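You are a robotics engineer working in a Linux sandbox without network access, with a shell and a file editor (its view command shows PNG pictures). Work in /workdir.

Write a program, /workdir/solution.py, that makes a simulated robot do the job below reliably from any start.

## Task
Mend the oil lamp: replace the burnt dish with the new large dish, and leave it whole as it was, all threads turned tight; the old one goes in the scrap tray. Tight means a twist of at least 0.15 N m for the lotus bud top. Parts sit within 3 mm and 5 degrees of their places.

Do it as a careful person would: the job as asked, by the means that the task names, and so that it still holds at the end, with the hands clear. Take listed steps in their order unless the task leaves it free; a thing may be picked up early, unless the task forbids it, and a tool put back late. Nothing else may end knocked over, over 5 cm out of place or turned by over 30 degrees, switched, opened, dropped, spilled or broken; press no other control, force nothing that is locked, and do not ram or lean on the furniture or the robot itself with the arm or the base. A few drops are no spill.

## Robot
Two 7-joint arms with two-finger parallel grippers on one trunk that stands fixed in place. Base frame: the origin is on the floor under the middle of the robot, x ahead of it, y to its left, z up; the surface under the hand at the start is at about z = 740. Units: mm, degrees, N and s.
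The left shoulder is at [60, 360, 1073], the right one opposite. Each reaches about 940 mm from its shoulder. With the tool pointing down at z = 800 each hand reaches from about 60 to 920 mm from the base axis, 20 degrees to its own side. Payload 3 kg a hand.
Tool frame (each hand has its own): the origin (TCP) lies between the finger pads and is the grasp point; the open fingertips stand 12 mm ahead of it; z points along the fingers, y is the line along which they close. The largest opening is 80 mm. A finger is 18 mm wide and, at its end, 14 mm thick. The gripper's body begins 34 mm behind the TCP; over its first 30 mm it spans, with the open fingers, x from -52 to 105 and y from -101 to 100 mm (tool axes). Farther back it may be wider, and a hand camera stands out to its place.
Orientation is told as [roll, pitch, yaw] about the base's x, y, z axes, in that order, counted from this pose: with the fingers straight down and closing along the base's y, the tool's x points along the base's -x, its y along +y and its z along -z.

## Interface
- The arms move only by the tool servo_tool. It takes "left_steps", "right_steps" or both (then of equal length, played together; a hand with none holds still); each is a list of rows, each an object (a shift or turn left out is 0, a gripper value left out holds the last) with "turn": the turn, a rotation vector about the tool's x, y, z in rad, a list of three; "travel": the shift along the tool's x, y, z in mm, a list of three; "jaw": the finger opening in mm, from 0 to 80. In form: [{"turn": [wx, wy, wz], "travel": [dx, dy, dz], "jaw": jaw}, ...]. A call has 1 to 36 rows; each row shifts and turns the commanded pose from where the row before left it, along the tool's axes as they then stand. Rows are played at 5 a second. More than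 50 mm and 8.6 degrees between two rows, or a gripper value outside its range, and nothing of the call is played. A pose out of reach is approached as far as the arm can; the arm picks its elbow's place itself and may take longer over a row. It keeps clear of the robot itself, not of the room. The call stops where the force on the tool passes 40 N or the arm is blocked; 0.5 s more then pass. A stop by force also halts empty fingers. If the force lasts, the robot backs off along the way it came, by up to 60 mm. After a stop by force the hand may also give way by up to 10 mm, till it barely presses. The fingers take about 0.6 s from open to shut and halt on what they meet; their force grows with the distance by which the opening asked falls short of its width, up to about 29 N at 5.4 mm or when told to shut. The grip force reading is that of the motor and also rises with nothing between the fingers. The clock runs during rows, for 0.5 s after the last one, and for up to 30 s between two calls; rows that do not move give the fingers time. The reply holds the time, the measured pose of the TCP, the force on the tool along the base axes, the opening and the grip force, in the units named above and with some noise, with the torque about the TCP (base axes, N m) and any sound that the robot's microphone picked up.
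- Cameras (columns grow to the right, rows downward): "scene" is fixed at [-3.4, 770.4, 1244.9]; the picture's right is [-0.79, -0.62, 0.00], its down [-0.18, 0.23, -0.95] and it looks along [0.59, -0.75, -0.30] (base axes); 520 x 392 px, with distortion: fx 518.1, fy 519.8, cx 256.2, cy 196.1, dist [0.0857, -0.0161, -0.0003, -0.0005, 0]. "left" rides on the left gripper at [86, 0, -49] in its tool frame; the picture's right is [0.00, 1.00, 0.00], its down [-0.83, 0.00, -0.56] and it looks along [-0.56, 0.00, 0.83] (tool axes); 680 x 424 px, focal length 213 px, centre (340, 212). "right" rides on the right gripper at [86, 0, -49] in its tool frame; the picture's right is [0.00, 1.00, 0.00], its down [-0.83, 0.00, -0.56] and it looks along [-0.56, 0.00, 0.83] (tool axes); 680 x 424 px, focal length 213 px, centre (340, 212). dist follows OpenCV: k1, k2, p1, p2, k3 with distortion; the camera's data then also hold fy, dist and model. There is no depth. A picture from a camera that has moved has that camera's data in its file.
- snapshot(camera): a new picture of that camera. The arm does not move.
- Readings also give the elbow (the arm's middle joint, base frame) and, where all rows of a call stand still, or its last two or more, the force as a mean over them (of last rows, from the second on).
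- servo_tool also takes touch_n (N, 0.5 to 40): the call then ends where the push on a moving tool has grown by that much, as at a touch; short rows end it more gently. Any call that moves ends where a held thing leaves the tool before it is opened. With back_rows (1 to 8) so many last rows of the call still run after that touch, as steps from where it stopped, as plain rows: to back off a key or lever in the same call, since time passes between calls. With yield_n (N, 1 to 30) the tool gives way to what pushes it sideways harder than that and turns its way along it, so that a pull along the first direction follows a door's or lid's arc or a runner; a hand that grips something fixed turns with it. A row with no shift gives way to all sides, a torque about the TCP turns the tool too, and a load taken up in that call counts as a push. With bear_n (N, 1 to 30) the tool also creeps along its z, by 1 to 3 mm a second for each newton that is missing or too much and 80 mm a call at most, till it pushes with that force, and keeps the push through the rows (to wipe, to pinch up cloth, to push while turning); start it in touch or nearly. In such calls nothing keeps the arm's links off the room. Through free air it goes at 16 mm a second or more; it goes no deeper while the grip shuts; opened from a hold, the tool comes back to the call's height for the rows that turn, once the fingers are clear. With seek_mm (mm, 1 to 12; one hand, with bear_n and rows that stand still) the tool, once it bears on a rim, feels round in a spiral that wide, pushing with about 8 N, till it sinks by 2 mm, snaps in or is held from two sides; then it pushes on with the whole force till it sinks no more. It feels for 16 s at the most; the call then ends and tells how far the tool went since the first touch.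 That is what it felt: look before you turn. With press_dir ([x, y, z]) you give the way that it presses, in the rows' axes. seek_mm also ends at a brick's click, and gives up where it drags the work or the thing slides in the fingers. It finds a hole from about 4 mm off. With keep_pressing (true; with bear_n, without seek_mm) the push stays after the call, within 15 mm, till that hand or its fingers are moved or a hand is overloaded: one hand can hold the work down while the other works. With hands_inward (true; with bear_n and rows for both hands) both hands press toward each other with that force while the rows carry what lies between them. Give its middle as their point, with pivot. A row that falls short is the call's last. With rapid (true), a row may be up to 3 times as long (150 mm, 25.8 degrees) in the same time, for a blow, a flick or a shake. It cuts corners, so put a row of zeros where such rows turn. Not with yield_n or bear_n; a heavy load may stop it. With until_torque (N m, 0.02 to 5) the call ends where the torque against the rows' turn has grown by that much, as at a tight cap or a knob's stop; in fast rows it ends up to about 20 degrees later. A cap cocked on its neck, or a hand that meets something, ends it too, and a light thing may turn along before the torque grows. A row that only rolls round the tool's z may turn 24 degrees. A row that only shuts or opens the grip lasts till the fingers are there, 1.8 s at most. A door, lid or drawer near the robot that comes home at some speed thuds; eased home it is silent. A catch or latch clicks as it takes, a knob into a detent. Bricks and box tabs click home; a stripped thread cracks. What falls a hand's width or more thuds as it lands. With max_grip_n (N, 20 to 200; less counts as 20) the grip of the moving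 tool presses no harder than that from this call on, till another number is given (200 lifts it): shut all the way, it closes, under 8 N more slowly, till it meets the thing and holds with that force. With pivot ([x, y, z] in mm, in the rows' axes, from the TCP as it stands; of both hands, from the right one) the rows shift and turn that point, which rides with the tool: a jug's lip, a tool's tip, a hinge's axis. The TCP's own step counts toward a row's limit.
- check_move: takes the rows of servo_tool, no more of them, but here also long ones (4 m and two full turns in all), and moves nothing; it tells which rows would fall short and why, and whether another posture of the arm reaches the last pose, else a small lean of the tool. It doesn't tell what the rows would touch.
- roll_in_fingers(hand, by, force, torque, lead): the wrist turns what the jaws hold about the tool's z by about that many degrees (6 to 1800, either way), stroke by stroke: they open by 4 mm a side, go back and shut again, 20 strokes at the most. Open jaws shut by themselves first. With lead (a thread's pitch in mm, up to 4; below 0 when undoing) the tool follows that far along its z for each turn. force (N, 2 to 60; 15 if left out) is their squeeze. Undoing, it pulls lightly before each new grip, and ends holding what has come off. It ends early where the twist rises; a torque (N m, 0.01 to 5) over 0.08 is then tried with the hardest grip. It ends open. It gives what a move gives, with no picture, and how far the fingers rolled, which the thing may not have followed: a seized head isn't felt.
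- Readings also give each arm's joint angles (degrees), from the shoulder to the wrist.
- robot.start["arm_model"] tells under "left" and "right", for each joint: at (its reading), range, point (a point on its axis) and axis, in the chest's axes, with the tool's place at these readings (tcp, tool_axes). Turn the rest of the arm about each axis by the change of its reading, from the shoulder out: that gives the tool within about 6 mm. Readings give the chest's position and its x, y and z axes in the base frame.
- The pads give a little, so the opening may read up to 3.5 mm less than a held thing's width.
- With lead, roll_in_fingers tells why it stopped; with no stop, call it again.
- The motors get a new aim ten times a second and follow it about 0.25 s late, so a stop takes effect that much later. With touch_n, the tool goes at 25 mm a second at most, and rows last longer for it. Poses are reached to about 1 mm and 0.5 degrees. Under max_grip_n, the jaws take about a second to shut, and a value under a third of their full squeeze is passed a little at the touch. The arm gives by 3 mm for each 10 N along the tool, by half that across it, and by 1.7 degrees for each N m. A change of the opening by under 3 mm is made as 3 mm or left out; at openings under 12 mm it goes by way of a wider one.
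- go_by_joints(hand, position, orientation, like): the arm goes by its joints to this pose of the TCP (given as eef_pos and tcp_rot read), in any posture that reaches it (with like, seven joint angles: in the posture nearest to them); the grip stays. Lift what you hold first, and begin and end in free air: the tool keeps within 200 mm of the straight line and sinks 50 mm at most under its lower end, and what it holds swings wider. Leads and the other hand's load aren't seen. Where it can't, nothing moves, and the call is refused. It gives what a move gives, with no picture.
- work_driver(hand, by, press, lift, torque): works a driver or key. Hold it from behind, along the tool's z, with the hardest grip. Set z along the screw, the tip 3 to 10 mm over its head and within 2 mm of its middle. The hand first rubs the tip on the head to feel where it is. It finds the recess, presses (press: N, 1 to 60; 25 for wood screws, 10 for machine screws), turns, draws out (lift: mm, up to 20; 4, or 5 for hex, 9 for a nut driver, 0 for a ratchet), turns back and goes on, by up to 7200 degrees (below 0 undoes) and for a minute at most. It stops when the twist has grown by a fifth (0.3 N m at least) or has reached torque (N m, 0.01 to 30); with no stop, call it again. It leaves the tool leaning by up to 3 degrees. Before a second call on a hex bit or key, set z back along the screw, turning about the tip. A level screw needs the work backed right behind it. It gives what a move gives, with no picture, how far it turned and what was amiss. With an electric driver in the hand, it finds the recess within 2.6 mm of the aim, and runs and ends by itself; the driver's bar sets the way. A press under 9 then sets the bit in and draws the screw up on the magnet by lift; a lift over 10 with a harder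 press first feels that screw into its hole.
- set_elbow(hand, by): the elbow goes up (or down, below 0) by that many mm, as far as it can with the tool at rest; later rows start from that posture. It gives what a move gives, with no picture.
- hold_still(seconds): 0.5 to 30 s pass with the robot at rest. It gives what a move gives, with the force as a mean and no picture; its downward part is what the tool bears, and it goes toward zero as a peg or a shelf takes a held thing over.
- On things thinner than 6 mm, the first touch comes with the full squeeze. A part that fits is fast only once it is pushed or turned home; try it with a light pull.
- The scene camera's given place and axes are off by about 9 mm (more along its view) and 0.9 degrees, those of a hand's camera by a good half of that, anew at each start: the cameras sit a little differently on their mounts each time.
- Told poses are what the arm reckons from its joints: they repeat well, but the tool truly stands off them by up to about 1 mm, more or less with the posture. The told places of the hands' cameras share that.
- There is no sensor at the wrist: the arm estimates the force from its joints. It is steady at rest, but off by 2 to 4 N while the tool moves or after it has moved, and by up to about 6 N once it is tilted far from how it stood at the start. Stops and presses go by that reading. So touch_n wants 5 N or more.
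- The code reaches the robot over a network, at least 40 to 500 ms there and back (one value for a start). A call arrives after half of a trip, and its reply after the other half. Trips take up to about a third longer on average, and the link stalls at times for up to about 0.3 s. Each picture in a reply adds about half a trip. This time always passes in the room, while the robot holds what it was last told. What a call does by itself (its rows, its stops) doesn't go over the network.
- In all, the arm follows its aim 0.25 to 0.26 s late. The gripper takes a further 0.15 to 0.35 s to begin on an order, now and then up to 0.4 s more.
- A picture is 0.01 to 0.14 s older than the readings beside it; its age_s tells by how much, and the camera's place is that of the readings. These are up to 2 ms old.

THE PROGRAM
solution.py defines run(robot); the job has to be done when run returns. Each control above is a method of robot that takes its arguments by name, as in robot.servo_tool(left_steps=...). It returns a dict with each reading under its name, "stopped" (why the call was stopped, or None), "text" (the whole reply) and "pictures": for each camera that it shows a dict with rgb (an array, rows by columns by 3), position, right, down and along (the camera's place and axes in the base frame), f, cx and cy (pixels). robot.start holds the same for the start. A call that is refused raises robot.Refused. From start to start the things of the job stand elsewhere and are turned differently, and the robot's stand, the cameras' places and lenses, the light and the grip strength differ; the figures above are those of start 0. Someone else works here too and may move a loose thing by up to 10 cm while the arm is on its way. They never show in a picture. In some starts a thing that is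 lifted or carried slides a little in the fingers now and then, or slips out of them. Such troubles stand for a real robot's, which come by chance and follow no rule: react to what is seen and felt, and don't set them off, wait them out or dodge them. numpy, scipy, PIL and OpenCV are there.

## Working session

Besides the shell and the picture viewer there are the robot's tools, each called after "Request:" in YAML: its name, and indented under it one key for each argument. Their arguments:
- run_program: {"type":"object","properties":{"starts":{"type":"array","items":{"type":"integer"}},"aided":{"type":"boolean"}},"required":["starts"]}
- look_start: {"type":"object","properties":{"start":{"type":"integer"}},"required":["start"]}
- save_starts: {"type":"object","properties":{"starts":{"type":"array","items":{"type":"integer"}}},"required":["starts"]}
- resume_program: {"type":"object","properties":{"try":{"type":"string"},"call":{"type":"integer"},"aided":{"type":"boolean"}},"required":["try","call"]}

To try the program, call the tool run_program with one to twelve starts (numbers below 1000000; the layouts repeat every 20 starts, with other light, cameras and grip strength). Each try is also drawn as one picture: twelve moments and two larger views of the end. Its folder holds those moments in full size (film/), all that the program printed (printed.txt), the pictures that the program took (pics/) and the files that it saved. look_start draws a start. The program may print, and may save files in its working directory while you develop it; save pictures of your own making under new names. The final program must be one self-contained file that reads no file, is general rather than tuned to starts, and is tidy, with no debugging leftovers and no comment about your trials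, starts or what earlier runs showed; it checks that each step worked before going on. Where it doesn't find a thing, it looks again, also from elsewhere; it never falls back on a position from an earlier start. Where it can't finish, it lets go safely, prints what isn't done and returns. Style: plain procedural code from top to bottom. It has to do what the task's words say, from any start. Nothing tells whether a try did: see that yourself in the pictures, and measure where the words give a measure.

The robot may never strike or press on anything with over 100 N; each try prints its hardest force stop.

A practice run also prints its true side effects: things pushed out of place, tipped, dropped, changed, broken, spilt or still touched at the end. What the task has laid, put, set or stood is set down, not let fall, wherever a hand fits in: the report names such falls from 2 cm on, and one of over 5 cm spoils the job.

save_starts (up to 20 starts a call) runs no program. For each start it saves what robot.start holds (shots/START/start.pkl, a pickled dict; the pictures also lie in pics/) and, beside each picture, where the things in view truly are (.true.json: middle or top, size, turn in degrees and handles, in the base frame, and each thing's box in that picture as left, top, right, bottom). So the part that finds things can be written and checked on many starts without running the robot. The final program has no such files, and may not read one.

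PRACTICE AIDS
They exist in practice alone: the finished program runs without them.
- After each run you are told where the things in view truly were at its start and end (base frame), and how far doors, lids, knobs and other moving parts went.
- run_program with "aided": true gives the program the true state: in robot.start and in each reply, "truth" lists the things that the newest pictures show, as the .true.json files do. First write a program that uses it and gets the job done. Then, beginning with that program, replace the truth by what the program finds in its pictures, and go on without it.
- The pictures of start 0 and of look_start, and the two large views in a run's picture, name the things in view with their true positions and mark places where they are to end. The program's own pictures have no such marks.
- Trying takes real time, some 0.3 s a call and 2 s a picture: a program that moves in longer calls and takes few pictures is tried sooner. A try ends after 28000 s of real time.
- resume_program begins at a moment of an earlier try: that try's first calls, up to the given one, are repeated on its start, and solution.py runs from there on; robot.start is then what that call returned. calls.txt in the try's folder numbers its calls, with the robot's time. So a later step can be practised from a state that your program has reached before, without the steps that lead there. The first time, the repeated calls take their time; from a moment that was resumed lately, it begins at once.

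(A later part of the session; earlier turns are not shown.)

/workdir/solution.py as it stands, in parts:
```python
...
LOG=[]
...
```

Request:
resume_program:
  try: "008_start0"
  call: 330
  aided: true

```text
start 0: the program ran to its end; ended at 626 s after 6 calls; force stops 1, the hardest at 40 N; side effects: none; picture: runs/009_start0/film.png
truly, at the start (base frame, mm): oil lamp foot middle [542.0, 201.0, 830.0], turned 108.0 degrees; lamp stem middle [542.0, 201.0, 793.0], turned 108.0 degrees; large dish middle [642.0, -61.0, 754.0], turned 103.0 degrees; lamp spool middle [542.0, 201.0, 850.0], turned 108.0 degrees; small dish middle [545.0, 202.0, 877.0], turned 108.0 degrees; red enamel bead middle [542.0, 201.0, 900.0], turned 108.0 degrees; lotus bud top middle [542.0, 201.0, 929.0], turned 108.0 degrees; burnt dish middle [547.0, 203.0, 823.0], turned 108.0 degrees; scrap top [495.0, -29.0, 744.0], turned -5.0 degrees; red gift box right inner wall middle [453.0, 509.0, 741.0], turned to 0.0 degrees (shut 90.0, open 0.0); red gift box right wall top middle [453.0, 540.0, 741.0], turned to 0.0 degrees (shut 90.0, open 0.0); scrap tray middle [495.0, -29.0, 755.0], turned -5.0 degrees; red gift box right outer wall middle [453.0, 573.0, 741.0], turned to -0.0 degrees (shut 90.0, open 0.0); red gift box right back ear middle [535.0, 582.0, 741.0], turned to 0.0 degrees (shut 90.0, open 0.0); red gift box right front ear middle [372.0, 582.0, 741.0], turned to -0.0 degrees (shut 90.0, open 0.0); red gift box right lid wing middle [618.0, 592.0, 741.0], turned to 0.0 degrees (shut 90.0, open 0.0)
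truly, at the end (base frame, mm): oil lamp foot middle [534.0, 231.0, 830.0], turned 71.0 degrees; lamp stem middle [534.0, 231.0, 793.0], turned 70.0 degrees; large dish middle [539.0, 229.0, 823.0], turned 68.0 degrees; lamp spool middle [579.0, 393.0, 753.0], turned 94.0 degrees; small dish middle [701.0, 296.0, 754.0], turned -147.0 degrees; red enamel bead middle [499.0, 350.0, 749.0], turned 107.0 degrees; lotus bud top middle [429.0, 330.0, 760.0], turned 13.0 degrees; burnt dish middle [499.0, -37.0, 758.0], turned 107.0 degrees; scrap top [493.0, -28.0, 744.0], turned -5.0 degrees; scrap tray middle [493.0, -28.0, 755.0], turned -5.0 degrees; oil lamp leaflet middle [853.0, 144.0, 873.0], turned -95.0 degrees
truly, parts that move: red gift box right inner wall turns from 90 (shut) to 0 (open) degrees: 0 at the start, 0 to 0 on the way, 0 at the end; red gift box right wall top turns from 90 (shut) to 0 (open) degrees: 0 at the start, 0 to 0 on the way, 0 at the end; red gift box right outer wall turns from 90 (shut) to 0 (open) degrees: -0 at the start, -0 to -0 on the way, -0 at the end; red gift box right back ear turns from 90 (shut) to 0 (open) degrees: 0 at the start, 0 to 0 on the way, 0 at the end; red gift box right front ear turns from 90 (shut) to 0 (open) degrees: -0 at the start, -0 to -0 on the way, -0 at the end; red gift box right lid wing turns from 90 (shut) to 0 (open) degrees: 0 at the start, 0 to 0 on the way, 0 at the end
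seek [541.3, 202.6, 895.3] [0.0, 0.1, 90.7] [1.1, -1.0, -0.4] [0.16, 0.13, 0.04] 0.0 618.7
['stops so far: 1, the hardest at 40 N']
    [('foot', 540, 183, 830, 106, 0), ('small', 701, 296, 754, -147, 0), ('bead', 499, 350, 749, 107, 0), ('top', 429, 330, 760, 13, 0)]
[360.0, -10.0]
turn [540.6, 200.1, 891.4] [-0.4, 0.4, -139.0] [-3.6, -6.1, -1.6] [0.23, -0.14, 0.07] 0.0 622.9
['stops so far: 1, the hardest at 40 N']
    [('foot', 534, 231, 830, 71, 0), ('small', 701, 296, 754, -147, 0), ('bead', 499, 350, 749, 107, 0), ('top', 429, 330, 760, 13, 0)]
roll [541.3, 201.6, 890.9] [-0.3, 0.0, -138.6] [-2.5, -1.2, -1.9] [0.18, -0.31, 0.01] 0.0 625.4
['stops so far: 1, the hardest at 40 N', 'fingers rolled: 0.0', 'strokes: 0', 'stopped: the jaws are shut, and hold nothing']
    [('foot', 534, 231, 830, 71, 0), ('small', 701, 296, 754, -147, 0), ('bead', 499, 350, 749, 107, 0), ('top', 429, 330, 760, 13, 0)]
```

```bash
cd /workdir; cat > lib1.py <<'E'
import numpy as np, cv2, math, pickle
from scipy.spatial.transform import Rotation as Rot
R0=np.diag([-1.,1.,-1.])
S={};CMD={};LOG=[];RB=[None]
def rpy2R(r): return Rot.from_euler('xyz',r,degrees=True).as_matrix()@R0
def upd(r):
    S['r']=r
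    for k,v in r.items():
        if k!='pictures': S[k]=v
    return r
def pose(h): return np.array(S[h+'_eef_pos'],float), rpy2R(S[h+'_tcp_rot'])
def begin(robot):
    RB[0]=robot;upd(robot.start)
    for h in('left','right'): CMD[h]=pose(h)
    for c in ('left','right','scene'):
        LOG.append({'cam':c,'tag':'start','pic':robot.start['pictures'][c],'S':{k:v for k,v in S.items() if k not in('r','truth')},'truth':robot.start.get('truth')})
def rows_to(p0,Ra,p1,Rb,step=45,ang=8):
    rv=Rot.from_matrix(Ra.T@Rb).as_rotvec()
    n=max(1,int(math.ceil(max(np.linalg.norm(p1-p0)/step,np.degrees(np.linalg.norm(rv))/ang))))
    rows=[];R=Ra
    for i in range(n):
        rows.append({'travel':[float(x) for x in R.T@((p1-p0)/n)],'turn':[float(x) for x in rv/n]})
        R=R@Rot.from_rotvec(rv/n).as_matrix()
    return rows
def move(h,p,R=None,jaw=None,step=45,ang=8,settle=1,**kw):
    p0,Ra=CMD[h];p=np.array(p,float)
    if R is None: R=Ra
    rows=rows_to(p0,Ra,p,R,step,ang)+[{}]*(0 if kw else settle)
    if jaw is not None: rows[0]['jaw']=float(jaw)
    while rows:
        r=upd(RB[0].servo_tool(**{h+'_steps':rows[:36]},**kw)); rows=rows[36:]
        if r['stopped']: break
    q,Q=pose(h)
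    if r['stopped']:
        d=(p-p0)/max(np.linalg.norm(p-p0),1e-9)
        CMD[h]=(p0+d*((q-p0)@d),R) if 'row\'s line' in r['stopped'] else (q,Q)
        if 'as much as was asked' not in r['stopped']: print('STOP',r['stopped'])
    else:
        k=0.25 if np.linalg.norm(q-p)<2.5 else 1
        if k==1: print('FAR',h,p,q,extra(r))
        CMD[h]=(p+k*(q-p),R@Rot.from_rotvec(k*Rot.from_matrix(R.T@Q).as_rotvec()).as_matrix())
    return r
def resync(h): CMD[h]=pose(h)
def jaw(h,w,**kw): return upd(RB[0].servo_tool(**{h+'_steps':[{'jaw':float(w)}]},**kw))
def truth(name,r=None):
    r=r or S['r']
    for t in r['truth']:
        if t['name']==name: return t
def snap(cam,tag=''):
    r=RB[0].snapshot(camera=cam)
    LOG.append({'cam':cam,'tag':tag,'pic':r['pictures'][cam],'S':{k:v for k,v in S.items() if k not in('r','arm_model','truth','text')},'truth':r.get('truth')})
    return r
def dump(): pickle.dump(LOG,open('log.pkl','wb'))
def tilted(az,th):
    a,t=np.radians([az,th]); u=np.array([np.cos(a),np.sin(a),0]); up=np.array([0,0,1.])
    z=u*np.sin(t)-up*np.cos(t); x=u*np.cos(t)+up*np.sin(t)
    return np.column_stack([x,np.cross(z,x),z])
def at(p,z): return np.array([p[0],p[1],z],float)
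def extra(r): return [l for l in r['text'].split('\n') if not l.startswith(('left_','right_','chest','clock','left joints','right joints'))]
def brief(r,keys=('foot','dish','spool','bead','lotus','tray')):
    return [(t['name'].split()[-1] if 'dish' not in t['name'] else t['name'].split()[0],*[int(x) for x in t.get('centre')],int(t.get('yaw')),t.get('tilt')) for t in r['truth'] if any(k in t['name'] for k in keys)]
E
cat > e9.py <<'E'
def run(robot):
    begin(robot)
    L=np.array(truth('lotus bud top',robot.start)['centre'])
    move('right',[330,-500,1180],tilted(180,0))
    views=[([520,330,1130],180,0),([520,300,1130],-135,20),([520,300,1130],-90,40),([520,-40,1130],-90,40),([520,100,1130],-45,40),([520,100,1080],-90,0)]
    for p,az,th in views:
        move('left',p,tilted(az,th));snap('left','survey')
    print(S['left_joint angles'])
    move('left',at(L,1000),tilted(-90,0));snap('left','lamp')
    move('left',at(L,1000),tilted(-60,40));snap('left','lamp')
    r=robot.check_move(left_steps=rows_to(*CMD['left'],np.array([700,-330,765.]),tilted(-60,40),step=2000,ang=200));print(r)
    r=robot.check_move(left_steps=rows_to(*CMD['left'],np.array([600,-150,765.]),tilted(40,40),step=2000,ang=200));print(r)
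    dump()
E
cat lib1.py e9.py > solution.py
```

```text
(no output)
```

Request:
run_program:
  starts: [0,1,2,3,4,5,6,7,8,9]
  aided: true

```text
start 0: the program ran to its end; ended at 23 s after 19 calls; force stops 0; side effects: none; picture: runs/010_start0/film.png
truly, at the start (base frame, mm): oil lamp foot middle [542.0, 201.0, 830.0], turned 108.0 degrees; lamp stem middle [542.0, 201.0, 793.0], turned 108.0 degrees; large dish middle [642.0, -61.0, 754.0], turned 103.0 degrees; lamp spool middle [542.0, 201.0, 850.0], turned 108.0 degrees; small dish middle [545.0, 202.0, 877.0], turned 108.0 degrees; red enamel bead middle [542.0, 201.0, 900.0], turned 108.0 degrees; lotus bud top middle [542.0, 201.0, 929.0], turned 108.0 degrees; burnt dish middle [547.0, 203.0, 823.0], turned 108.0 degrees; scrap top [495.0, -29.0, 744.0], turned -5.0 degrees; red gift box right inner wall middle [453.0, 509.0, 741.0], turned to 0.0 degrees (shut 90.0, open 0.0); red gift box right wall top middle [453.0, 540.0, 741.0], turned to 0.0 degrees (shut 90.0, open 0.0); scrap tray middle [495.0, -29.0, 755.0], turned -5.0 degrees; red gift box right outer wall middle [453.0, 573.0, 741.0], turned to -0.0 degrees (shut 90.0, open 0.0); red gift box right back ear middle [535.0, 582.0, 741.0], turned to 0.0 degrees (shut 90.0, open 0.0); red gift box right front ear middle [372.0, 582.0, 741.0], turned to -0.0 degrees (shut 90.0, open 0.0); red gift box right lid wing middle [618.0, 592.0, 741.0], turned to 0.0 degrees (shut 90.0, open 0.0)
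truly, at the end (base frame, mm): oil lamp foot middle [542.0, 201.0, 830.0], turned 108.0 degrees; lamp stem middle [542.0, 201.0, 793.0], turned 108.0 degrees; large dish middle [642.0, -61.0, 754.0], turned 103.0 degrees; lamp spool middle [542.0, 201.0, 850.0], turned 108.0 degrees; small dish middle [545.0, 202.0, 877.0], turned 108.0 degrees; red enamel bead middle [542.0, 201.0, 900.0], turned 108.0 degrees; lotus bud top middle [542.0, 201.0, 929.0], turned 108.0 degrees; burnt dish middle [547.0, 203.0, 823.0], turned 108.0 degrees; scrap top [495.0, -29.0, 744.0], turned -5.0 degrees; scrap tray middle [495.0, -29.0, 755.0], turned -5.0 degrees; oil lamp leaflet middle [853.0, 144.0, 873.0], turned -95.0 degrees
truly, parts that move: red gift box right inner wall turns from 90 (shut) to 0 (open) degrees: 0 at the start, 0 to 0 on the way, 0 at the end; red gift box right wall top turns from 90 (shut) to 0 (open) degrees: 0 at the start, 0 to 0 on the way, 0 at the end; red gift box right outer wall turns from 90 (shut) to 0 (open) degrees: -0 at the start, -0 to -0 on the way, -0 at the end; red gift box right back ear turns from 90 (shut) to 0 (open) degrees: 0 at the start, 0 to 0 on the way, 0 at the end; red gift box right front ear turns from 90 (shut) to 0 (open) degrees: -0 at the start, -0 to -0 on the way, -0 at the end; red gift box right lid wing turns from 90 (shut) to 0 (open) degrees: 0 at the start, 0 to 0 on the way, 0 at the end
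3.0, 144.0, 873.0], 'size': [420.0, 193.0, 265.0], 'yaw': -95.0, 'tilt': 0, 'foot_top_z': [740.0, 1005.0]}, {'name': 'red gift box right inner wall', 'centre': [453.0, 509.0, 741.0], 'handles': [[453.0, 488.0, 741.0]], 'moves': 'turns', 'axis': [-1.0, 0.0, 0.0], 'pivot': [453.0, 537.0, 741.0], 'now': 0.0, 'shut_open': [90.0, 0.0]}], 'pictures': {}}
{'stopped': None, 'text': 'left hand would fall short: row 1 (row 1: joint 5, 6 at its end (1 is at the shoulder); short by 132.0 mm and 31.0 degrees; another posture of the arm reaches the last pose)', 'left hand would fall short': 'row 1 (row 1: joint 5, 6 at its end (1 is at the shoulder); short by 132.0 mm and 31.0 degrees; another posture of the arm reaches the last pose)', 'truth': [{'name': 'oil lamp foot', 'centre': [542.0, 201.0, 830.0], 'size': [112.0, 112.0, 180.0], 'yaw': 108.0, 'tilt': 0, 'foot_top_z': [740.0, 920.0]}, {'name': 'lamp stem', 'centre': [542.0, 201.0, 793.0], 'size': [32.0, 32.0, 31.0], 'yaw': 108.0, 'tilt': 0, 'foot_top_z': [778.0, 809.0]}, {'name': 'large dish', 'centre': [642.0, -61.0, 754.0], 'size': [118.0, 112.0, 28.0], 'yaw': 103.0, 'tilt': 0, 'foot_top_z': [740.0, 768.0]}, {'name': 'lamp spool', 'centre': [542.0, 201.0, 850.0], 'size': [24.0, 24.0, 26.0], 'yaw': 108.0, 'tilt': 0, 'foot_top_z': [837.0, 863.0]}, {'name': 'small dish', 'centre': [545.0, 202.0, 877.0], 'size': [80.0, 76.0, 28.0], 'yaw': 108.0, 'tilt': 0, 'foot_top_z': [863.0, 891.0]}, {'name': 'red enamel bead', 'centre': [542.0, 201.0, 900.0], 'size': [29.0, 29.0, 18.0], 'yaw': 108.0, 'tilt': 0, 'foot_top_z': [891.0, 909.0]}, {'name': 'lotus bud top', 'centre': [542.0, 201.0, 929.0], 'size': [28.0, 28.0, 40.0], 'yaw': 108.0, 'tilt': 0, 'foot_top_z': [909.0, 949.0]}, {'name': 'burnt dish', 'centre': [547.0, 203.0, 823.0], 'size':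 [118.0, 112.0, 28.0], 'yaw': 108.0, 'tilt': 0, 'foot_top_z': [809.0, 837.0]}, {'name': 'scrap', 'top': [495.0, -29.0, 744.0], 'size': [164.0, 154.0], 'yaw': -5.0}, {'name': 'scrap tray', 'centre': [495.0, -29.0, 755.0], 'size': [170.0, 160.0, 30.0], 'yaw': -5.0, 'tilt': 0, 'foot_top_z': [740.0, 770.0]}, {'name': 'oil lamp leaflet', 'centre': [853.0, 144.0, 873.0], 'size': [420.0, 193.0, 265.0], 'yaw': -95.0, 'tilt': 0, 'foot_top_z': [740.0, 1005.0]}, {'name': 'red gift box right inner wall', 'centre': [453.0, 509.0, 741.0], 'handles': [[453.0, 488.0, 741.0]], 'moves': 'turns', 'axis': [-1.0, 0.0, 0.0], 'pivot': [453.0, 537.0, 741.0], 'now': 0.0, 'shut_open': [90.0, 0.0]}], 'pictures': {}}

start 1: the program ran to its end; ended at 25 s after 19 calls; force stops 0; side effects: none; picture: runs/010_start1/film.png
truly, at the start (base frame, mm): oil lamp foot middle [523.0, 137.0, 830.0], turned 120.0 degrees; lamp stem middle [523.0, 137.0, 793.0], turned 120.0 degrees; large dish middle [712.0, -83.0, 754.0], turned 105.0 degrees; lamp spool middle [523.0, 137.0, 850.0], turned 120.0 degrees; small dish middle [527.0, 139.0, 877.0], turned 120.0 degrees; red enamel bead middle [523.0, 137.0, 900.0], turned 120.0 degrees; lotus bud top middle [523.0, 137.0, 929.0], turned 120.0 degrees; burnt dish middle [528.0, 140.0, 823.0], turned 120.0 degrees; scrap top [521.0, -100.0, 744.0], turned -90.0 degrees; scrap tray middle [521.0, -100.0, 755.0], turned -90.0 degrees; oil lamp leaflet middle [923.0, 4.0, 873.0], turned -87.0 degrees
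truly, at the end (base frame, mm): oil lamp foot middle [523.0, 137.0, 830.0], turned 120.0 degrees; lamp stem middle [523.0, 137.0, 793.0], turned 120.0 degrees; large dish middle [712.0, -83.0, 754.0], turned 105.0 degrees; lamp spool middle [523.0, 137.0, 850.0], turned 120.0 degrees; small dish middle [527.0, 139.0, 877.0], turned 120.0 degrees; red enamel bead middle [523.0, 137.0, 900.0], turned 120.0 degrees; lotus bud top middle [523.0, 137.0, 929.0], turned 120.0 degrees; burnt dish middle [528.0, 140.0, 823.0], turned 120.0 degrees; scrap top [521.0, -100.0, 744.0], turned -90.0 degrees; scrap tray middle [521.0, -100.0, 755.0], turned -90.0 degrees; red gift box right inner wall middle [553.0, 459.0, 741.0], turned to 0.0 degrees (shut 90.0, open 0.0); red gift box right wall top middle [553.0, 490.0, 741.0], turned to 0.0 degrees (shut 90.0, open 0.0)
truly, parts that move: red gift box right inner wall turns from 90 (shut) to 0 (open) degrees: 0 at the start, 0 to 0 on the way, 0 at the end; red gift box right wall top turns from 90 (shut) to 0 (open) degrees: 0 at the start, 0 to 0 on the way, 0 at the end; red gift box right outer wall turns from 90 (shut) to 0 (open) degrees: -0 at the start, -0 to -0 on the way, -0 at the end; red gift box right front ear turns from 90 (shut) to 0 (open) degrees: -0 at the start, -0 to -0 on the way, -0 at the end
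urns', 'axis': [-1.0, 0.0, 0.0], 'pivot': [553.0, 487.0, 741.0], 'now': 0.0, 'shut_open': [90.0, 0.0]}, {'name': 'red gift box right wall top', 'centre': [553.0, 490.0, 741.0], 'moves': 'turns', 'axis': [-1.0, 0.0, 0.0], 'pivot': [553.0, 494.0, 741.0], 'now': 0.0, 'shut_open': [90.0, 0.0]}], 'pictures': {}}
{'stopped': None, 'text': 'left hand would fall short: row 1 (row 1: joint 5, 6 at its end (1 is at the shoulder); short by 126.0 mm and 33.0 degrees; another posture of the arm reaches the last pose)', 'left hand would fall short': 'row 1 (row 1: joint 5, 6 at its end (1 is at the shoulder); short by 126.0 mm and 33.0 degrees; another posture of the arm reaches the last pose)', 'truth': [{'name': 'oil lamp foot', 'centre': [523.0, 137.0, 830.0], 'size': [112.0, 112.0, 180.0], 'yaw': 120.0, 'tilt': 0, 'foot_top_z': [740.0, 920.0]}, {'name': 'lamp stem', 'centre': [523.0, 137.0, 793.0], 'size': [32.0, 32.0, 31.0], 'yaw': 120.0, 'tilt': 0, 'foot_top_z': [778.0, 809.0]}, {'name': 'large dish', 'centre': [712.0, -83.0, 754.0], 'size': [118.0, 112.0, 28.0], 'yaw': 105.0, 'tilt': 0, 'foot_top_z': [740.0, 768.0]}, {'name': 'lamp spool', 'centre': [523.0, 137.0, 850.0], 'size': [24.0, 24.0, 26.0], 'yaw': 120.0, 'tilt': 0, 'foot_top_z': [837.0, 863.0]}, {'name': 'small dish', 'centre': [527.0, 139.0, 877.0], 'size': [80.0, 76.0, 28.0], 'yaw': 120.0, 'tilt': 0, 'foot_top_z': [863.0, 891.0]}, {'name': 'red enamel bead', 'centre': [523.0, 137.0, 900.0], 'size': [29.0, 29.0, 18.0], 'yaw': 120.0, 'tilt': 0, 'foot_top_z': [891.0, 909.0]}, {'name': 'lotus bud top', 'centre': [523.0, 137.0, 929.0], 'size': [28.0, 28.0, 40.0], 'yaw': 120.0, 'tilt': 0, 'foot_top_z': [909.0, 949.0]}, {'name': 'burnt dish', 'centre': [528.0, 140.0, 823.0], 'size': [118.0, 112.0, 28.0], 'yaw': 120.0, 'tilt':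 0, 'foot_top_z': [809.0, 837.0]}, {'name': 'scrap', 'top': [521.0, -100.0, 744.0], 'size': [164.0, 154.0], 'yaw': -90.0}, {'name': 'scrap tray', 'centre': [521.0, -100.0, 755.0], 'size': [170.0, 160.0, 30.0], 'yaw': -90.0, 'tilt': 0, 'foot_top_z': [740.0, 770.0]}, {'name': 'red gift box right inner wall', 'centre': [553.0, 459.0, 741.0], 'handles': [[553.0, 438.0, 741.0]], 'moves': 'turns', 'axis': [-1.0, 0.0, 0.0], 'pivot': [553.0, 487.0, 741.0], 'now': 0.0, 'shut_open': [90.0, 0.0]}, {'name': 'red gift box right wall top', 'centre': [553.0, 490.0, 741.0], 'moves': 'turns', 'axis': [-1.0, 0.0, 0.0], 'pivot': [553.0, 494.0, 741.0], 'now': 0.0, 'shut_open': [90.0, 0.0]}], 'pictures': {}}

start 2: the program ran to its end; ended at 25 s after 19 calls; force stops 0; side effects: none; picture: runs/010_start2/film.png
truly, at the start (base frame, mm): oil lamp foot middle [497.0, 93.0, 830.0], turned 113.0 degrees; lamp stem middle [497.0, 93.0, 793.0], turned 113.0 degrees; large dish middle [585.0, -121.0, 754.0], turned 96.0 degrees; lamp spool middle [497.0, 93.0, 850.0], turned 113.0 degrees; small dish middle [500.0, 94.0, 877.0], turned 113.0 degrees; red enamel bead middle [497.0, 93.0, 900.0], turned 113.0 degrees; lotus bud top middle [497.0, 93.0, 929.0], turned 113.0 degrees; burnt dish middle [502.0, 95.0, 823.0], turned 113.0 degrees; scrap top [371.0, -150.0, 744.0], turned -90.0 degrees; red gift box right inner wall middle [403.0, 409.0, 741.0], turned to 0.0 degrees (shut 90.0, open 0.0); red gift box right wall top middle [403.0, 440.0, 741.0], turned to 0.0 degrees (shut 90.0, open 0.0); red gift box right outer wall middle [403.0, 473.0, 741.0], turned to -0.0 degrees (shut 90.0, open 0.0); red gift box right back ear middle [485.0, 482.0, 741.0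], turned to 0.0 degrees (shut 90.0, open 0.0); oil lamp leaflet middle [779.0, 14.0, 873.0], turned -86.0 degrees
truly, at the end (base frame, mm): oil lamp foot middle [497.0, 93.0, 830.0], turned 113.0 degrees; lamp stem middle [497.0, 93.0, 793.0], turned 113.0 degrees; large dish middle [585.0, -121.0, 754.0], turned 96.0 degrees; lamp spool middle [497.0, 93.0, 850.0], turned 113.0 degrees; small dish middle [500.0, 94.0, 877.0], turned 113.0 degrees; red enamel bead middle [497.0, 93.0, 900.0], turned 113.0 degrees; lotus bud top middle [497.0, 93.0, 929.0], turned 113.0 degrees; burnt dish middle [502.0, 95.0, 823.0], turned 113.0 degrees; scrap top [371.0, -150.0, 744.0], turned -90.0 degrees; oil lamp leaflet middle [779.0, 14.0, 873.0], turned -86.0 degrees; scrap tray middle [371.0, -150.0, 755.0], turned -90.0 degrees; red gift box right inner wall middle [403.0, 409.0, 741.0], turned to 0.0 degrees (shut 90.0, open 0.0)
truly, parts that move: red gift box right inner wall turns from 90 (shut) to 0 (open) degrees: 0 at the start, 0 to 0 on the way, 0 at the end; red gift box right wall top turns from 90 (shut) to 0 (open) degrees: 0 at the start, 0 to 0 on the way, 0 at the end; red gift box right outer wall turns from 90 (shut) to 0 (open) degrees: -0 at the start, -0 to -0 on the way, -0 at the end; red gift box right back ear turns from 90 (shut) to 0 (open) degrees: 0 at the start, 0 to 0 on the way, 0 at the end; red gift box right lid wing turns from 90 (shut) to 0 (open) degrees: 0 at the start, 0 to 0 on the way, 0 at the end
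: [371.0, -150.0, 755.0], 'size': [170.0, 160.0, 30.0], 'yaw': -90.0, 'tilt': 0, 'foot_top_z': [740.0, 770.0]}, {'name': 'red gift box right inner wall', 'centre': [403.0, 409.0, 741.0], 'handles': [[403.0, 388.0, 741.0]], 'moves': 'turns', 'axis': [-1.0, 0.0, 0.0], 'pivot': [403.0, 437.0, 741.0], 'now': 0.0, 'shut_open': [90.0, 0.0]}], 'pictures': {}}
{'stopped': None, 'text': 'left hand would fall short: row 1 (row 1: joint 5, 6 at its end (1 is at the shoulder); short by 122.0 mm and 34.0 degrees; another posture of the arm reaches the last pose)', 'left hand would fall short': 'row 1 (row 1: joint 5, 6 at its end (1 is at the shoulder); short by 122.0 mm and 34.0 degrees; another posture of the arm reaches the last pose)', 'truth': [{'name': 'oil lamp foot', 'centre': [497.0, 93.0, 830.0], 'size': [112.0, 112.0, 180.0], 'yaw': 113.0, 'tilt': 0, 'foot_top_z': [740.0, 920.0]}, {'name': 'lamp stem', 'centre': [497.0, 93.0, 793.0], 'size': [32.0, 32.0, 31.0], 'yaw': 113.0, 'tilt': 0, 'foot_top_z': [778.0, 809.0]}, {'name': 'large dish', 'centre': [585.0, -121.0, 754.0], 'size': [118.0, 112.0, 28.0], 'yaw': 96.0, 'tilt': 0, 'foot_top_z': [740.0, 768.0]}, {'name': 'lamp spool', 'centre': [497.0, 93.0, 850.0], 'size': [24.0, 24.0, 26.0], 'yaw': 113.0, 'tilt': 0, 'foot_top_z': [837.0, 863.0]}, {'name': 'small dish', 'centre': [500.0, 94.0, 877.0], 'size': [80.0, 76.0, 28.0], 'yaw': 113.0, 'tilt': 0, 'foot_top_z': [863.0, 891.0]}, {'name': 'red enamel bead', 'centre': [497.0, 93.0, 900.0], 'size': [29.0, 29.0, 18.0], 'yaw': 113.0, 'tilt': 0, 'foot_top_z': [891.0, 909.0]}, {'name': 'lotus bud top', 'centre': [497.0, 93.0, 929.0], 'size': [28.0, 28.0, 40.0], 'yaw': 113.0, 'tilt': 0, 'foot_top_z': [909.0, 949.0]}, {'name': 'burnt dish', 'centre': [502.0, 95.0, 823.0], 'size': [118.0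, 112.0, 28.0], 'yaw': 113.0, 'tilt': 0, 'foot_top_z': [809.0, 837.0]}, {'name': 'scrap', 'top': [371.0, -150.0, 744.0], 'size': [164.0, 154.0], 'yaw': -90.0}, {'name': 'oil lamp leaflet', 'centre': [779.0, 14.0, 873.0], 'size': [420.0, 193.0, 265.0], 'yaw': -86.0, 'tilt': 0, 'foot_top_z': [740.0, 1005.0]}, {'name': 'scrap tray', 'centre': [371.0, -150.0, 755.0], 'size': [170.0, 160.0, 30.0], 'yaw': -90.0, 'tilt': 0, 'foot_top_z': [740.0, 770.0]}, {'name': 'red gift box right inner wall', 'centre': [403.0, 409.0, 741.0], 'handles': [[403.0, 388.0, 741.0]], 'moves': 'turns', 'axis': [-1.0, 0.0, 0.0], 'pivot': [403.0, 437.0, 741.0], 'now': 0.0, 'shut_open': [90.0, 0.0]}], 'pictures': {}}

start 3: the program ran to its end; ended at 24 s after 19 calls; force stops 0; side effects: none; picture: runs/010_start3/film.png
truly, at the start (base frame, mm): oil lamp foot middle [687.0, 270.0, 830.0], turned 75.0 degrees; lamp stem middle [687.0, 270.0, 793.0], turned 75.0 degrees; large dish middle [718.0, 6.0, 754.0], turned 77.0 degrees; lamp spool middle [687.0, 270.0, 850.0], turned 75.0 degrees; small dish middle [691.0, 269.0, 877.0], turned 75.0 degrees; red enamel bead middle [687.0, 270.0, 900.0], turned 75.0 degrees; lotus bud top middle [687.0, 270.0, 929.0], turned 75.0 degrees; burnt dish middle [693.0, 268.0, 823.0], turned 75.0 degrees; scrap top [521.0, 0.0, 744.0], turned -90.0 degrees; scrap tray middle [521.0, 0.0, 755.0], turned -90.0 degrees
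truly, at the end (base frame, mm): oil lamp foot middle [687.0, 270.0, 830.0], turned 75.0 degrees; lamp stem middle [687.0, 270.0, 793.0], turned 75.0 degrees; large dish middle [718.0, 6.0, 754.0], turned 77.0 degrees; lamp spool middle [687.0, 270.0, 850.0], turned 75.0 degrees; small dish middle [691.0, 269.0, 877.0], turned 75.0 degrees; red enamel bead middle [687.0, 270.0, 900.0], turned 75.0 degrees; lotus bud top middle [687.0, 270.0, 929.0], turned 75.0 degrees; burnt dish middle [693.0, 268.0, 823.0], turned 75.0 degrees; scrap top [521.0, 0.0, 744.0], turned -90.0 degrees; oil lamp leaflet middle [936.0, 140.0, 873.0], turned -98.0 degrees; scrap tray middle [521.0, 0.0, 755.0], turned -90.0 degrees
truly, parts that move: red gift box right inner wall turns from 90 (shut) to 0 (open) degrees: 0 at the start, 0 to 0 on the way, 0 at the end; red gift box right wall top turns from 90 (shut) to 0 (open) degrees: 0 at the start, 0 to 0 on the way, 0 at the end; red gift box right back ear turns from 90 (shut) to 0 (open) degrees: 0 at the start, 0 to 0 on the way, 0 at the end
 'yaw': 75.0, 'tilt': 0, 'foot_top_z': [909.0, 949.0]}, {'name': 'burnt dish', 'centre': [693.0, 268.0, 823.0], 'size': [118.0, 112.0, 28.0], 'yaw': 75.0, 'tilt': 0, 'foot_top_z': [809.0, 837.0]}, {'name': 'scrap', 'top': [521.0, 0.0, 744.0], 'size': [164.0, 154.0], 'yaw': -90.0}, {'name': 'oil lamp leaflet', 'centre': [936.0, 140.0, 873.0], 'size': [420.0, 193.0, 265.0], 'yaw': -98.0, 'tilt': 0, 'foot_top_z': [740.0, 1005.0]}, {'name': 'scrap tray', 'centre': [521.0, 0.0, 755.0], 'size': [170.0, 160.0, 30.0], 'yaw': -90.0, 'tilt': 0, 'foot_top_z': [740.0, 770.0]}], 'pictures': {}}
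{'stopped': None, 'text': 'left hand would fall short: row 1 (row 1: joint 5, 6 at its end (1 is at the shoulder); short by 152.0 mm and 31.0 degrees; another posture of the arm reaches the last pose)', 'left hand would fall short': 'row 1 (row 1: joint 5, 6 at its end (1 is at the shoulder); short by 152.0 mm and 31.0 degrees; another posture of the arm reaches the last pose)', 'truth': [{'name': 'oil lamp foot', 'centre': [687.0, 270.0, 830.0], 'size': [112.0, 112.0, 180.0], 'yaw': 75.0, 'tilt': 0, 'foot_top_z': [740.0, 920.0]}, {'name': 'lamp stem', 'centre': [687.0, 270.0, 793.0], 'size': [32.0, 32.0, 31.0], 'yaw': 75.0, 'tilt': 0, 'foot_top_z': [778.0, 809.0]}, {'name': 'large dish', 'centre': [718.0, 6.0, 754.0], 'size': [118.0, 112.0, 28.0], 'yaw': 77.0, 'tilt': 0, 'foot_top_z': [740.0, 768.0]}, {'name': 'lamp spool', 'centre': [687.0, 270.0, 850.0], 'size': [24.0, 24.0, 26.0], 'yaw': 75.0, 'tilt': 0, 'foot_top_z': [837.0, 863.0]}, {'name': 'small dish', 'centre': [691.0, 269.0, 877.0], 'size': [80.0, 76.0, 28.0], 'yaw': 75.0, 'tilt': 0, 'foot_top_z': [863.0, 891.0]}, {'name': 'red enamel bead', 'centre': [687.0, 270.0, 900.0], 'size': [29.0, 29.0, 18.0], 'yaw': 75.0, 'tilt': 0, 'foot_top_z': [891.0, 909.0]}, {'name': 'lotus bud top', 'centre': [687.0, 270.0, 929.0], 'size': [28.0, 28.0, 40.0], 'yaw': 75.0, 'tilt': 0, 'foot_top_z': [909.0, 949.0]}, {'name': 'burnt dish', 'centre': [693.0, 268.0, 823.0], 'size': [118.0, 112.0, 28.0], 'yaw': 75.0, 'tilt': 0, 'foot_top_z': [809.0, 837.0]}, {'name': 'scrap', 'top': [521.0, 0.0, 744.0], 'size': [164.0, 154.0], 'yaw': -90.0}, {'name': 'oil lamp leaflet', 'centre': [936.0, 140.0, 873.0], 'size': [420.0, 193.0, 265.0], 'yaw': -98.0, 'tilt': 0, 'foot_top_z': [740.0, 1005.0]}, {'name': 'scrap tray', 'centre': [521.0, 0.0, 755.0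], 'size': [170.0, 160.0, 30.0], 'yaw': -90.0, 'tilt': 0, 'foot_top_z': [740.0, 770.0]}], 'pictures': {}}

start 4: the program ran to its end; ended at 20 s after 19 calls; force stops 0; side effects: none; picture: runs/010_start4/film.png
truly, at the start (base frame, mm): oil lamp foot middle [445.0, 161.0, 830.0], turned 123.0 degrees; lamp stem middle [445.0, 161.0, 793.0], turned 123.0 degrees; large dish middle [596.0, -37.0, 754.0], turned 111.0 degrees; lamp spool middle [445.0, 161.0, 850.0], turned 123.0 degrees; small dish middle [449.0, 164.0, 877.0], turned 123.0 degrees; red enamel bead middle [445.0, 161.0, 900.0], turned 123.0 degrees; lotus bud top middle [445.0, 161.0, 929.0], turned 123.0 degrees; burnt dish middle [450.0, 165.0, 823.0], turned 123.0 degrees; scrap top [371.0, -100.0, 744.0], turned -90.0 degrees; red gift box right inner wall middle [403.0, 459.0, 741.0], turned to 0.0 degrees (shut 90.0, open 0.0); red gift box right back ear middle [485.0, 532.0, 741.0], turned to 0.0 degrees (shut 90.0, open 0.0); red gift box right wall top middle [403.0, 490.0, 741.0], turned to 0.0 degrees (shut 90.0, open 0.0); red gift box right lid wing middle [568.0, 542.0, 741.0], turned to 0.0 degrees (shut 90.0, open 0.0); red gift box right outer wall middle [403.0, 523.0, 741.0], turned to -0.0 degrees (shut 90.0, open 0.0); red gift box right front ear middle [322.0, 532.0, 741.0], turned to -0.0 degrees (shut 90.0, open 0.0); red gift box back wall middle [486.0, 650.0, 741.0], turned to -0.0 degrees (shut 90.0, open 0.0)
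truly, at the end (base frame, mm): oil lamp foot middle [445.0, 161.0, 830.0], turned 123.0 degrees; lamp stem middle [445.0, 161.0, 793.0], turned 123.0 degrees; large dish middle [596.0, -37.0, 754.0], turned 111.0 degrees; lamp spool middle [445.0, 161.0, 850.0], turned 123.0 degrees; small dish middle [449.0, 164.0, 877.0], turned 123.0 degrees; red enamel bead middle [445.0, 161.0, 900.0], turned 123.0 degrees; lotus bud top middle [445.0, 161.0, 929.0], turned 123.0 degrees; burnt dish middle [450.0, 165.0, 823.0], turned 123.0 degrees; scrap top [371.0, -100.0, 744.0], turned -90.0 degrees; scrap tray middle [371.0, -100.0, 755.0], turned -90.0 degrees; red gift box right inner wall middle [403.0, 459.0, 741.0], turned to 0.0 degrees (shut 90.0, open 0.0); oil lamp leaflet middle [800.0, 92.0, 873.0], turned -95.0 degrees
truly, parts that move: red gift box right inner wall turns from 90 (shut) to 0 (open) degrees: 0 at the start, 0 to 0 on the way, 0 at the end; red gift box right back ear turns from 90 (shut) to 0 (open) degrees: 0 at the start, 0 to 0 on the way, 0 at the end; red gift box right wall top turns from 90 (shut) to 0 (open) degrees: 0 at the start, 0 to 0 on the way, 0 at the end; red gift box right lid wing turns from 90 (shut) to 0 (open) degrees: 0 at the start, 0 to 0 on the way, 0 at the end; red gift box right outer wall turns from 90 (shut) to 0 (open) degrees: -0 at the start, -0 to -0 on the way, -0 at the end; red gift box right front ear turns from 90 (shut) to 0 (open) degrees: -0 at the start, -0 to -0 on the way, -0 at the end; red gift box back wall turns from 90 (shut) to 0 (open) degrees: -0 at the start, -0 to -0 on the way, -0 at the end
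entre': [403.0, 459.0, 741.0], 'handles': [[403.0, 438.0, 741.0]], 'moves': 'turns', 'axis': [-1.0, 0.0, 0.0], 'pivot': [403.0, 487.0, 741.0], 'now': 0.0, 'shut_open': [90.0, 0.0]}, {'name': 'oil lamp leaflet', 'centre': [800.0, 92.0, 873.0], 'size': [420.0, 193.0, 265.0], 'yaw': -95.0, 'tilt': 0, 'foot_top_z': [740.0, 1005.0]}], 'pictures': {}}
{'stopped': None, 'text': 'left hand would fall short: row 1 (row 1: joint 5, 6 at its end (1 is at the shoulder); short by 129.0 mm and 31.0 degrees; another posture of the arm reaches the last pose)', 'left hand would fall short': 'row 1 (row 1: joint 5, 6 at its end (1 is at the shoulder); short by 129.0 mm and 31.0 degrees; another posture of the arm reaches the last pose)', 'truth': [{'name': 'oil lamp foot', 'centre': [445.0, 161.0, 830.0], 'size': [112.0, 112.0, 180.0], 'yaw': 123.0, 'tilt': 0, 'foot_top_z': [740.0, 920.0]}, {'name': 'lamp stem', 'centre': [445.0, 161.0, 793.0], 'size': [32.0, 32.0, 31.0], 'yaw': 123.0, 'tilt': 0, 'foot_top_z': [778.0, 809.0]}, {'name': 'large dish', 'centre': [596.0, -37.0, 754.0], 'size': [118.0, 112.0, 28.0], 'yaw': 111.0, 'tilt': 0, 'foot_top_z': [740.0, 768.0]}, {'name': 'lamp spool', 'centre': [445.0, 161.0, 850.0], 'size': [24.0, 24.0, 26.0], 'yaw': 123.0, 'tilt': 0, 'foot_top_z': [837.0, 863.0]}, {'name': 'small dish', 'centre': [449.0, 164.0, 877.0], 'size': [80.0, 76.0, 28.0], 'yaw': 123.0, 'tilt': 0, 'foot_top_z': [863.0, 891.0]}, {'name': 'red enamel bead', 'centre': [445.0, 161.0, 900.0], 'size': [29.0, 29.0, 18.0], 'yaw': 123.0, 'tilt': 0, 'foot_top_z': [891.0, 909.0]}, {'name': 'lotus bud top', 'centre': [445.0, 161.0, 929.0], 'size': [28.0, 28.0, 40.0], 'yaw': 123.0, 'tilt': 0, 'foot_top_z': [909.0, 949.0]}, {'name': 'burnt dish', 'centre': [450.0, 165.0, 823.0], 'size': [118.0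, 112.0, 28.0], 'yaw': 123.0, 'tilt': 0, 'foot_top_z': [809.0, 837.0]}, {'name': 'scrap', 'top': [371.0, -100.0, 744.0], 'size': [164.0, 154.0], 'yaw': -90.0}, {'name': 'scrap tray', 'centre': [371.0, -100.0, 755.0], 'size': [170.0, 160.0, 30.0], 'yaw': -90.0, 'tilt': 0, 'foot_top_z': [740.0, 770.0]}, {'name': 'red gift box right inner wall', 'centre': [403.0, 459.0, 741.0], 'handles': [[403.0, 438.0, 741.0]], 'moves': 'turns', 'axis': [-1.0, 0.0, 0.0], 'pivot': [403.0, 487.0, 741.0], 'now': 0.0, 'shut_open': [90.0, 0.0]}, {'name': 'oil lamp leaflet', 'centre': [800.0, 92.0, 873.0], 'size': [420.0, 193.0, 265.0], 'yaw': -95.0, 'tilt': 0, 'foot_top_z': [740.0, 1005.0]}], 'pictures': {}}

start 5: the program ran to its end; ended at 21 s after 19 calls; force stops 0; side effects: none; picture: runs/010_start5/film.png
truly, at the start (base frame, mm): oil lamp foot middle [604.0, 209.0, 830.0], turned 72.0 degrees; lamp stem middle [604.0, 209.0, 793.0], turned 72.0 degrees; large dish middle [577.0, -20.0, 754.0], turned 90.0 degrees; lamp spool middle [604.0, 209.0, 850.0], turned 72.0 degrees; small dish middle [607.0, 207.0, 877.0], turned 72.0 degrees; red enamel bead middle [604.0, 209.0, 900.0], turned 72.0 degrees; lotus bud top middle [604.0, 209.0, 929.0], turned 72.0 degrees; burnt dish middle [609.0, 207.0, 823.0], turned 72.0 degrees; scrap top [421.0, -100.0, 744.0], turned -90.0 degrees; red gift box right inner wall middle [454.0, 458.0, 741.0], turned to 0.0 degrees (shut 90.0, open 0.0); oil lamp leaflet middle [850.0, 64.0, 873.0], turned -86.0 degrees; red gift box right back ear middle [535.0, 531.0, 741.0], turned to 0.0 degrees (shut 90.0, open 0.0); red gift box right wall top middle [454.0, 490.0, 741.0], turned to 0.0 degrees (shut 90.0, open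 0.0); red gift box right outer wall middle [454.0, 522.0, 741.0], turned to -0.0 degrees (shut 90.0, open 0.0); red gift box right lid wing middle [619.0, 542.0, 741.0], turned to 0.0 degrees (shut 90.0, open 0.0); red gift box right front ear middle [372.0, 531.0, 741.0], turned to -0.0 degrees (shut 90.0, open 0.0)
truly, at the end (base frame, mm): oil lamp foot middle [604.0, 209.0, 830.0], turned 72.0 degrees; lamp stem middle [604.0, 209.0, 793.0], turned 72.0 degrees; large dish middle [577.0, -20.0, 754.0], turned 90.0 degrees; lamp spool middle [604.0, 209.0, 850.0], turned 72.0 degrees; small dish middle [607.0, 207.0, 877.0], turned 72.0 degrees; red enamel bead middle [604.0, 209.0, 900.0], turned 72.0 degrees; lotus bud top middle [604.0, 209.0, 929.0], turned 72.0 degrees; burnt dish middle [609.0, 207.0, 823.0], turned 72.0 degrees; scrap top [421.0, -100.0, 744.0], turned -90.0 degrees; oil lamp leaflet middle [850.0, 64.0, 873.0], turned -86.0 degrees; red gift box right inner wall middle [454.0, 458.0, 741.0], turned to 0.0 degrees (shut 90.0, open 0.0); red gift box right back ear middle [535.0, 531.0, 741.0], turned to 0.0 degrees (shut 90.0, open 0.0); red gift box right lid wing middle [619.0, 542.0, 741.0], turned to 0.0 degrees (shut 90.0, open 0.0); red gift box right outer wall middle [454.0, 522.0, 741.0], turned to -0.0 degrees (shut 90.0, open 0.0); scrap tray middle [421.0, -100.0, 755.0], turned -90.0 degrees
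truly, parts that move: red gift box right inner wall turns from 90 (shut) to 0 (open) degrees: 0 at the start, 0 to 0 on the way, 0 at the end; red gift box right back ear turns from 90 (shut) to 0 (open) degrees: 0 at the start, 0 to 0 on the way, 0 at the end; red gift box right wall top turns from 90 (shut) to 0 (open) degrees: 0 at the start, 0 to 0 on the way, 0 at the end; red gift box right outer wall turns from 90 (shut) to 0 (open) degrees: -0 at the start, -0 to -0 on the way, -0 at the end; red gift box right lid wing turns from 90 (shut) to 0 (open) degrees: 0 at the start, 0 to 0 on the way, 0 at the end; red gift box right front ear turns from 90 (shut) to 0 (open) degrees: -0 at the start, -0 to -0 on the way, -0 at the end; red gift box back wall turns from 90 (shut) to 0 (open) degrees: -0 at the start, -0 to -0 on the way, -0 at the end
shoulder); short by 139.0 mm and 32.0 degrees; another posture of the arm reaches the last pose)', 'truth': [{'name': 'oil lamp foot', 'centre': [604.0, 209.0, 830.0], 'size': [112.0, 112.0, 180.0], 'yaw': 72.0, 'tilt': 0, 'foot_top_z': [740.0, 920.0]}, {'name': 'lamp stem', 'centre': [604.0, 209.0, 793.0], 'size': [32.0, 32.0, 31.0], 'yaw': 72.0, 'tilt': 0, 'foot_top_z': [778.0, 809.0]}, {'name': 'large dish', 'centre': [577.0, -20.0, 754.0], 'size': [118.0, 112.0, 28.0], 'yaw': 90.0, 'tilt': 0, 'foot_top_z': [740.0, 768.0]}, {'name': 'lamp spool', 'centre': [604.0, 209.0, 850.0], 'size': [24.0, 24.0, 26.0], 'yaw': 72.0, 'tilt': 0, 'foot_top_z': [837.0, 863.0]}, {'name': 'small dish', 'centre': [607.0, 207.0, 877.0], 'size': [80.0, 76.0, 28.0], 'yaw': 72.0, 'tilt': 0, 'foot_top_z': [863.0, 891.0]}, {'name': 'red enamel bead', 'centre': [604.0, 209.0, 900.0], 'size': [29.0, 29.0, 18.0], 'yaw': 72.0, 'tilt': 0, 'foot_top_z':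 [891.0, 909.0]}, {'name': 'lotus bud top', 'centre': [604.0, 209.0, 929.0], 'size': [28.0, 28.0, 40.0], 'yaw': 72.0, 'tilt': 0, 'foot_top_z': [909.0, 949.0]}, {'name': 'burnt dish', 'centre': [609.0, 207.0, 823.0], 'size': [118.0, 112.0, 28.0], 'yaw': 72.0, 'tilt': 0, 'foot_top_z': [809.0, 837.0]}, {'name': 'scrap', 'top': [421.0, -100.0, 744.0], 'size': [164.0, 154.0], 'yaw': -90.0}, {'name': 'oil lamp leaflet', 'centre': [850.0, 64.0, 873.0], 'size': [420.0, 193.0, 265.0], 'yaw': -86.0, 'tilt': 0, 'foot_top_z': [740.0, 1005.0]}, {'name': 'red gift box right inner wall', 'centre': [454.0, 458.0, 741.0], 'handles': [[454.0, 438.0, 741.0]], 'moves': 'turns', 'axis': [-1.0, 0.0, 0.0], 'pivot': [454.0, 487.0, 741.0], 'now': 0.0, 'shut_open': [90.0, 0.0]}, {'name': 'red gift box right back ear', 'centre': [535.0, 531.0, 741.0], 'handles': [[531.0, 513.0, 741.0]], 'moves': 'turns', 'axis': [-1.0, 0.0, 0.0], 'pivot': [537.0, 555.0, 741.0], 'now': 0.0, 'shut_open': [90.0, 0.0]}, {'name': 'red gift box right lid wing', 'centre': [619.0, 542.0, 741.0], 'handles': [[630.0, 522.0, 741.0]], 'moves': 'turns', 'axis': [-1.0, 0.0, 0.0], 'pivot': [616.0, 563.0, 741.0], 'now': 0.0, 'shut_open': [90.0, 0.0]}, {'name': 'red gift box right outer wall', 'centre': [454.0, 522.0, 741.0], 'moves': 'turns', 'axis': [-1.0, 0.0, 0.0], 'pivot': [454.0, 552.0, 741.0], 'now': -0.0, 'shut_open': [90.0, 0.0]}, {'name': 'scrap tray', 'centre': [421.0, -100.0, 755.0], 'size': [170.0, 160.0, 30.0], 'yaw': -90.0, 'tilt': 0, 'foot_top_z': [740.0, 770.0]}], 'pictures': {}}

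start 6: the program ran to its end; ended at 21 s after 19 calls; force stops 0; side effects: none; picture: runs/010_start6/film.png
truly, at the start (base frame, mm): oil lamp foot middle [425.0, 102.0, 830.0], turned 124.0 degrees; lamp stem middle [425.0, 102.0, 793.0], turned 124.0 degrees; large dish middle [562.0, -186.0, 754.0], turned 85.0 degrees; lamp spool middle [425.0, 102.0, 850.0], turned 124.0 degrees; small dish middle [429.0, 104.0, 877.0], turned 124.0 degrees; red enamel bead middle [425.0, 102.0, 900.0], turned 124.0 degrees; lotus bud top middle [425.0, 102.0, 929.0], turned 124.0 degrees; burnt dish middle [430.0, 105.0, 823.0], turned 124.0 degrees; scrap top [371.0, -200.0, 744.0], turned -90.0 degrees; red gift box right lid wing middle [568.0, 442.0, 741.0], turned to 0.0 degrees (shut 90.0, open 0.0); red gift box right back ear middle [485.0, 432.0, 741.0], turned to 0.0 degrees (shut 90.0, open 0.0); red gift box right inner wall middle [403.0, 359.0, 741.0], turned to 0.0 degrees (shut 90.0, open 0.0); oil lamp leaflet middle [770.0, 51.0, 873.0], turned -92.0 degrees; red gift box right wall top middle [403.0, 390.0, 741.0], turned to 0.0 degrees (shut 90.0, open 0.0); red gift box right outer wall middle [403.0, 423.0, 741.0], turned to -0.0 degrees (shut 90.0, open 0.0); scrap tray middle [371.0, -200.0, 755.0], turned -90.0 degrees
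truly, at the end (base frame, mm): oil lamp foot middle [425.0, 102.0, 830.0], turned 124.0 degrees; lamp stem middle [425.0, 102.0, 793.0], turned 124.0 degrees; large dish middle [562.0, -186.0, 754.0], turned 85.0 degrees; lamp spool middle [425.0, 102.0, 850.0], turned 124.0 degrees; small dish middle [429.0, 104.0, 877.0], turned 124.0 degrees; red enamel bead middle [425.0, 102.0, 900.0], turned 124.0 degrees; lotus bud top middle [425.0, 102.0, 929.0], turned 124.0 degrees; burnt dish middle [430.0, 105.0, 823.0], turned 124.0 degrees; scrap top [371.0, -200.0, 744.0], turned -90.0 degrees; red gift box right inner wall middle [403.0, 359.0, 741.0], turned to 0.0 degrees (shut 90.0, open 0.0); oil lamp leaflet middle [770.0, 51.0, 873.0], turned -92.0 degrees; red gift box right wall top middle [403.0, 390.0, 741.0], turned to 0.0 degrees (shut 90.0, open 0.0); scrap tray middle [371.0, -200.0, 755.0], turned -90.0 degrees; red gift box right outer wall middle [403.0, 423.0, 741.0], turned to -0.0 degrees (shut 90.0, open 0.0); red gift box right back ear middle [485.0, 432.0, 741.0], turned to 0.0 degrees (shut 90.0, open 0.0)
truly, parts that move: red gift box right lid wing turns from 90 (shut) to 0 (open) degrees: 0 at the start, 0 to 0 on the way, 0 at the end; red gift box right back ear turns from 90 (shut) to 0 (open) degrees: 0 at the start, 0 to 0 on the way, 0 at the end; red gift box right inner wall turns from 90 (shut) to 0 (open) degrees: 0 at the start, 0 to 0 on the way, 0 at the end; red gift box right wall top turns from 90 (shut) to 0 (open) degrees: 0 at the start, 0 to 0 on the way, 0 at the end; red gift box right outer wall turns from 90 (shut) to 0 (open) degrees: -0 at the start, -0 to -0 on the way, -0 at the end; red gift box back wall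 turns from 90 (shut) to 0 (open) degrees: -0 at the start, -0 to -0 on the way, -0 at the end; red gift box lid turns from 90 (shut) to 0 (open) degrees: -0 at the start, -0 to -0 on the way, -0 at the end; red gift box right front ear turns from 90 (shut) to 0 (open) degrees: -0 at the start, -0 to -0 on the way, -0 at the end
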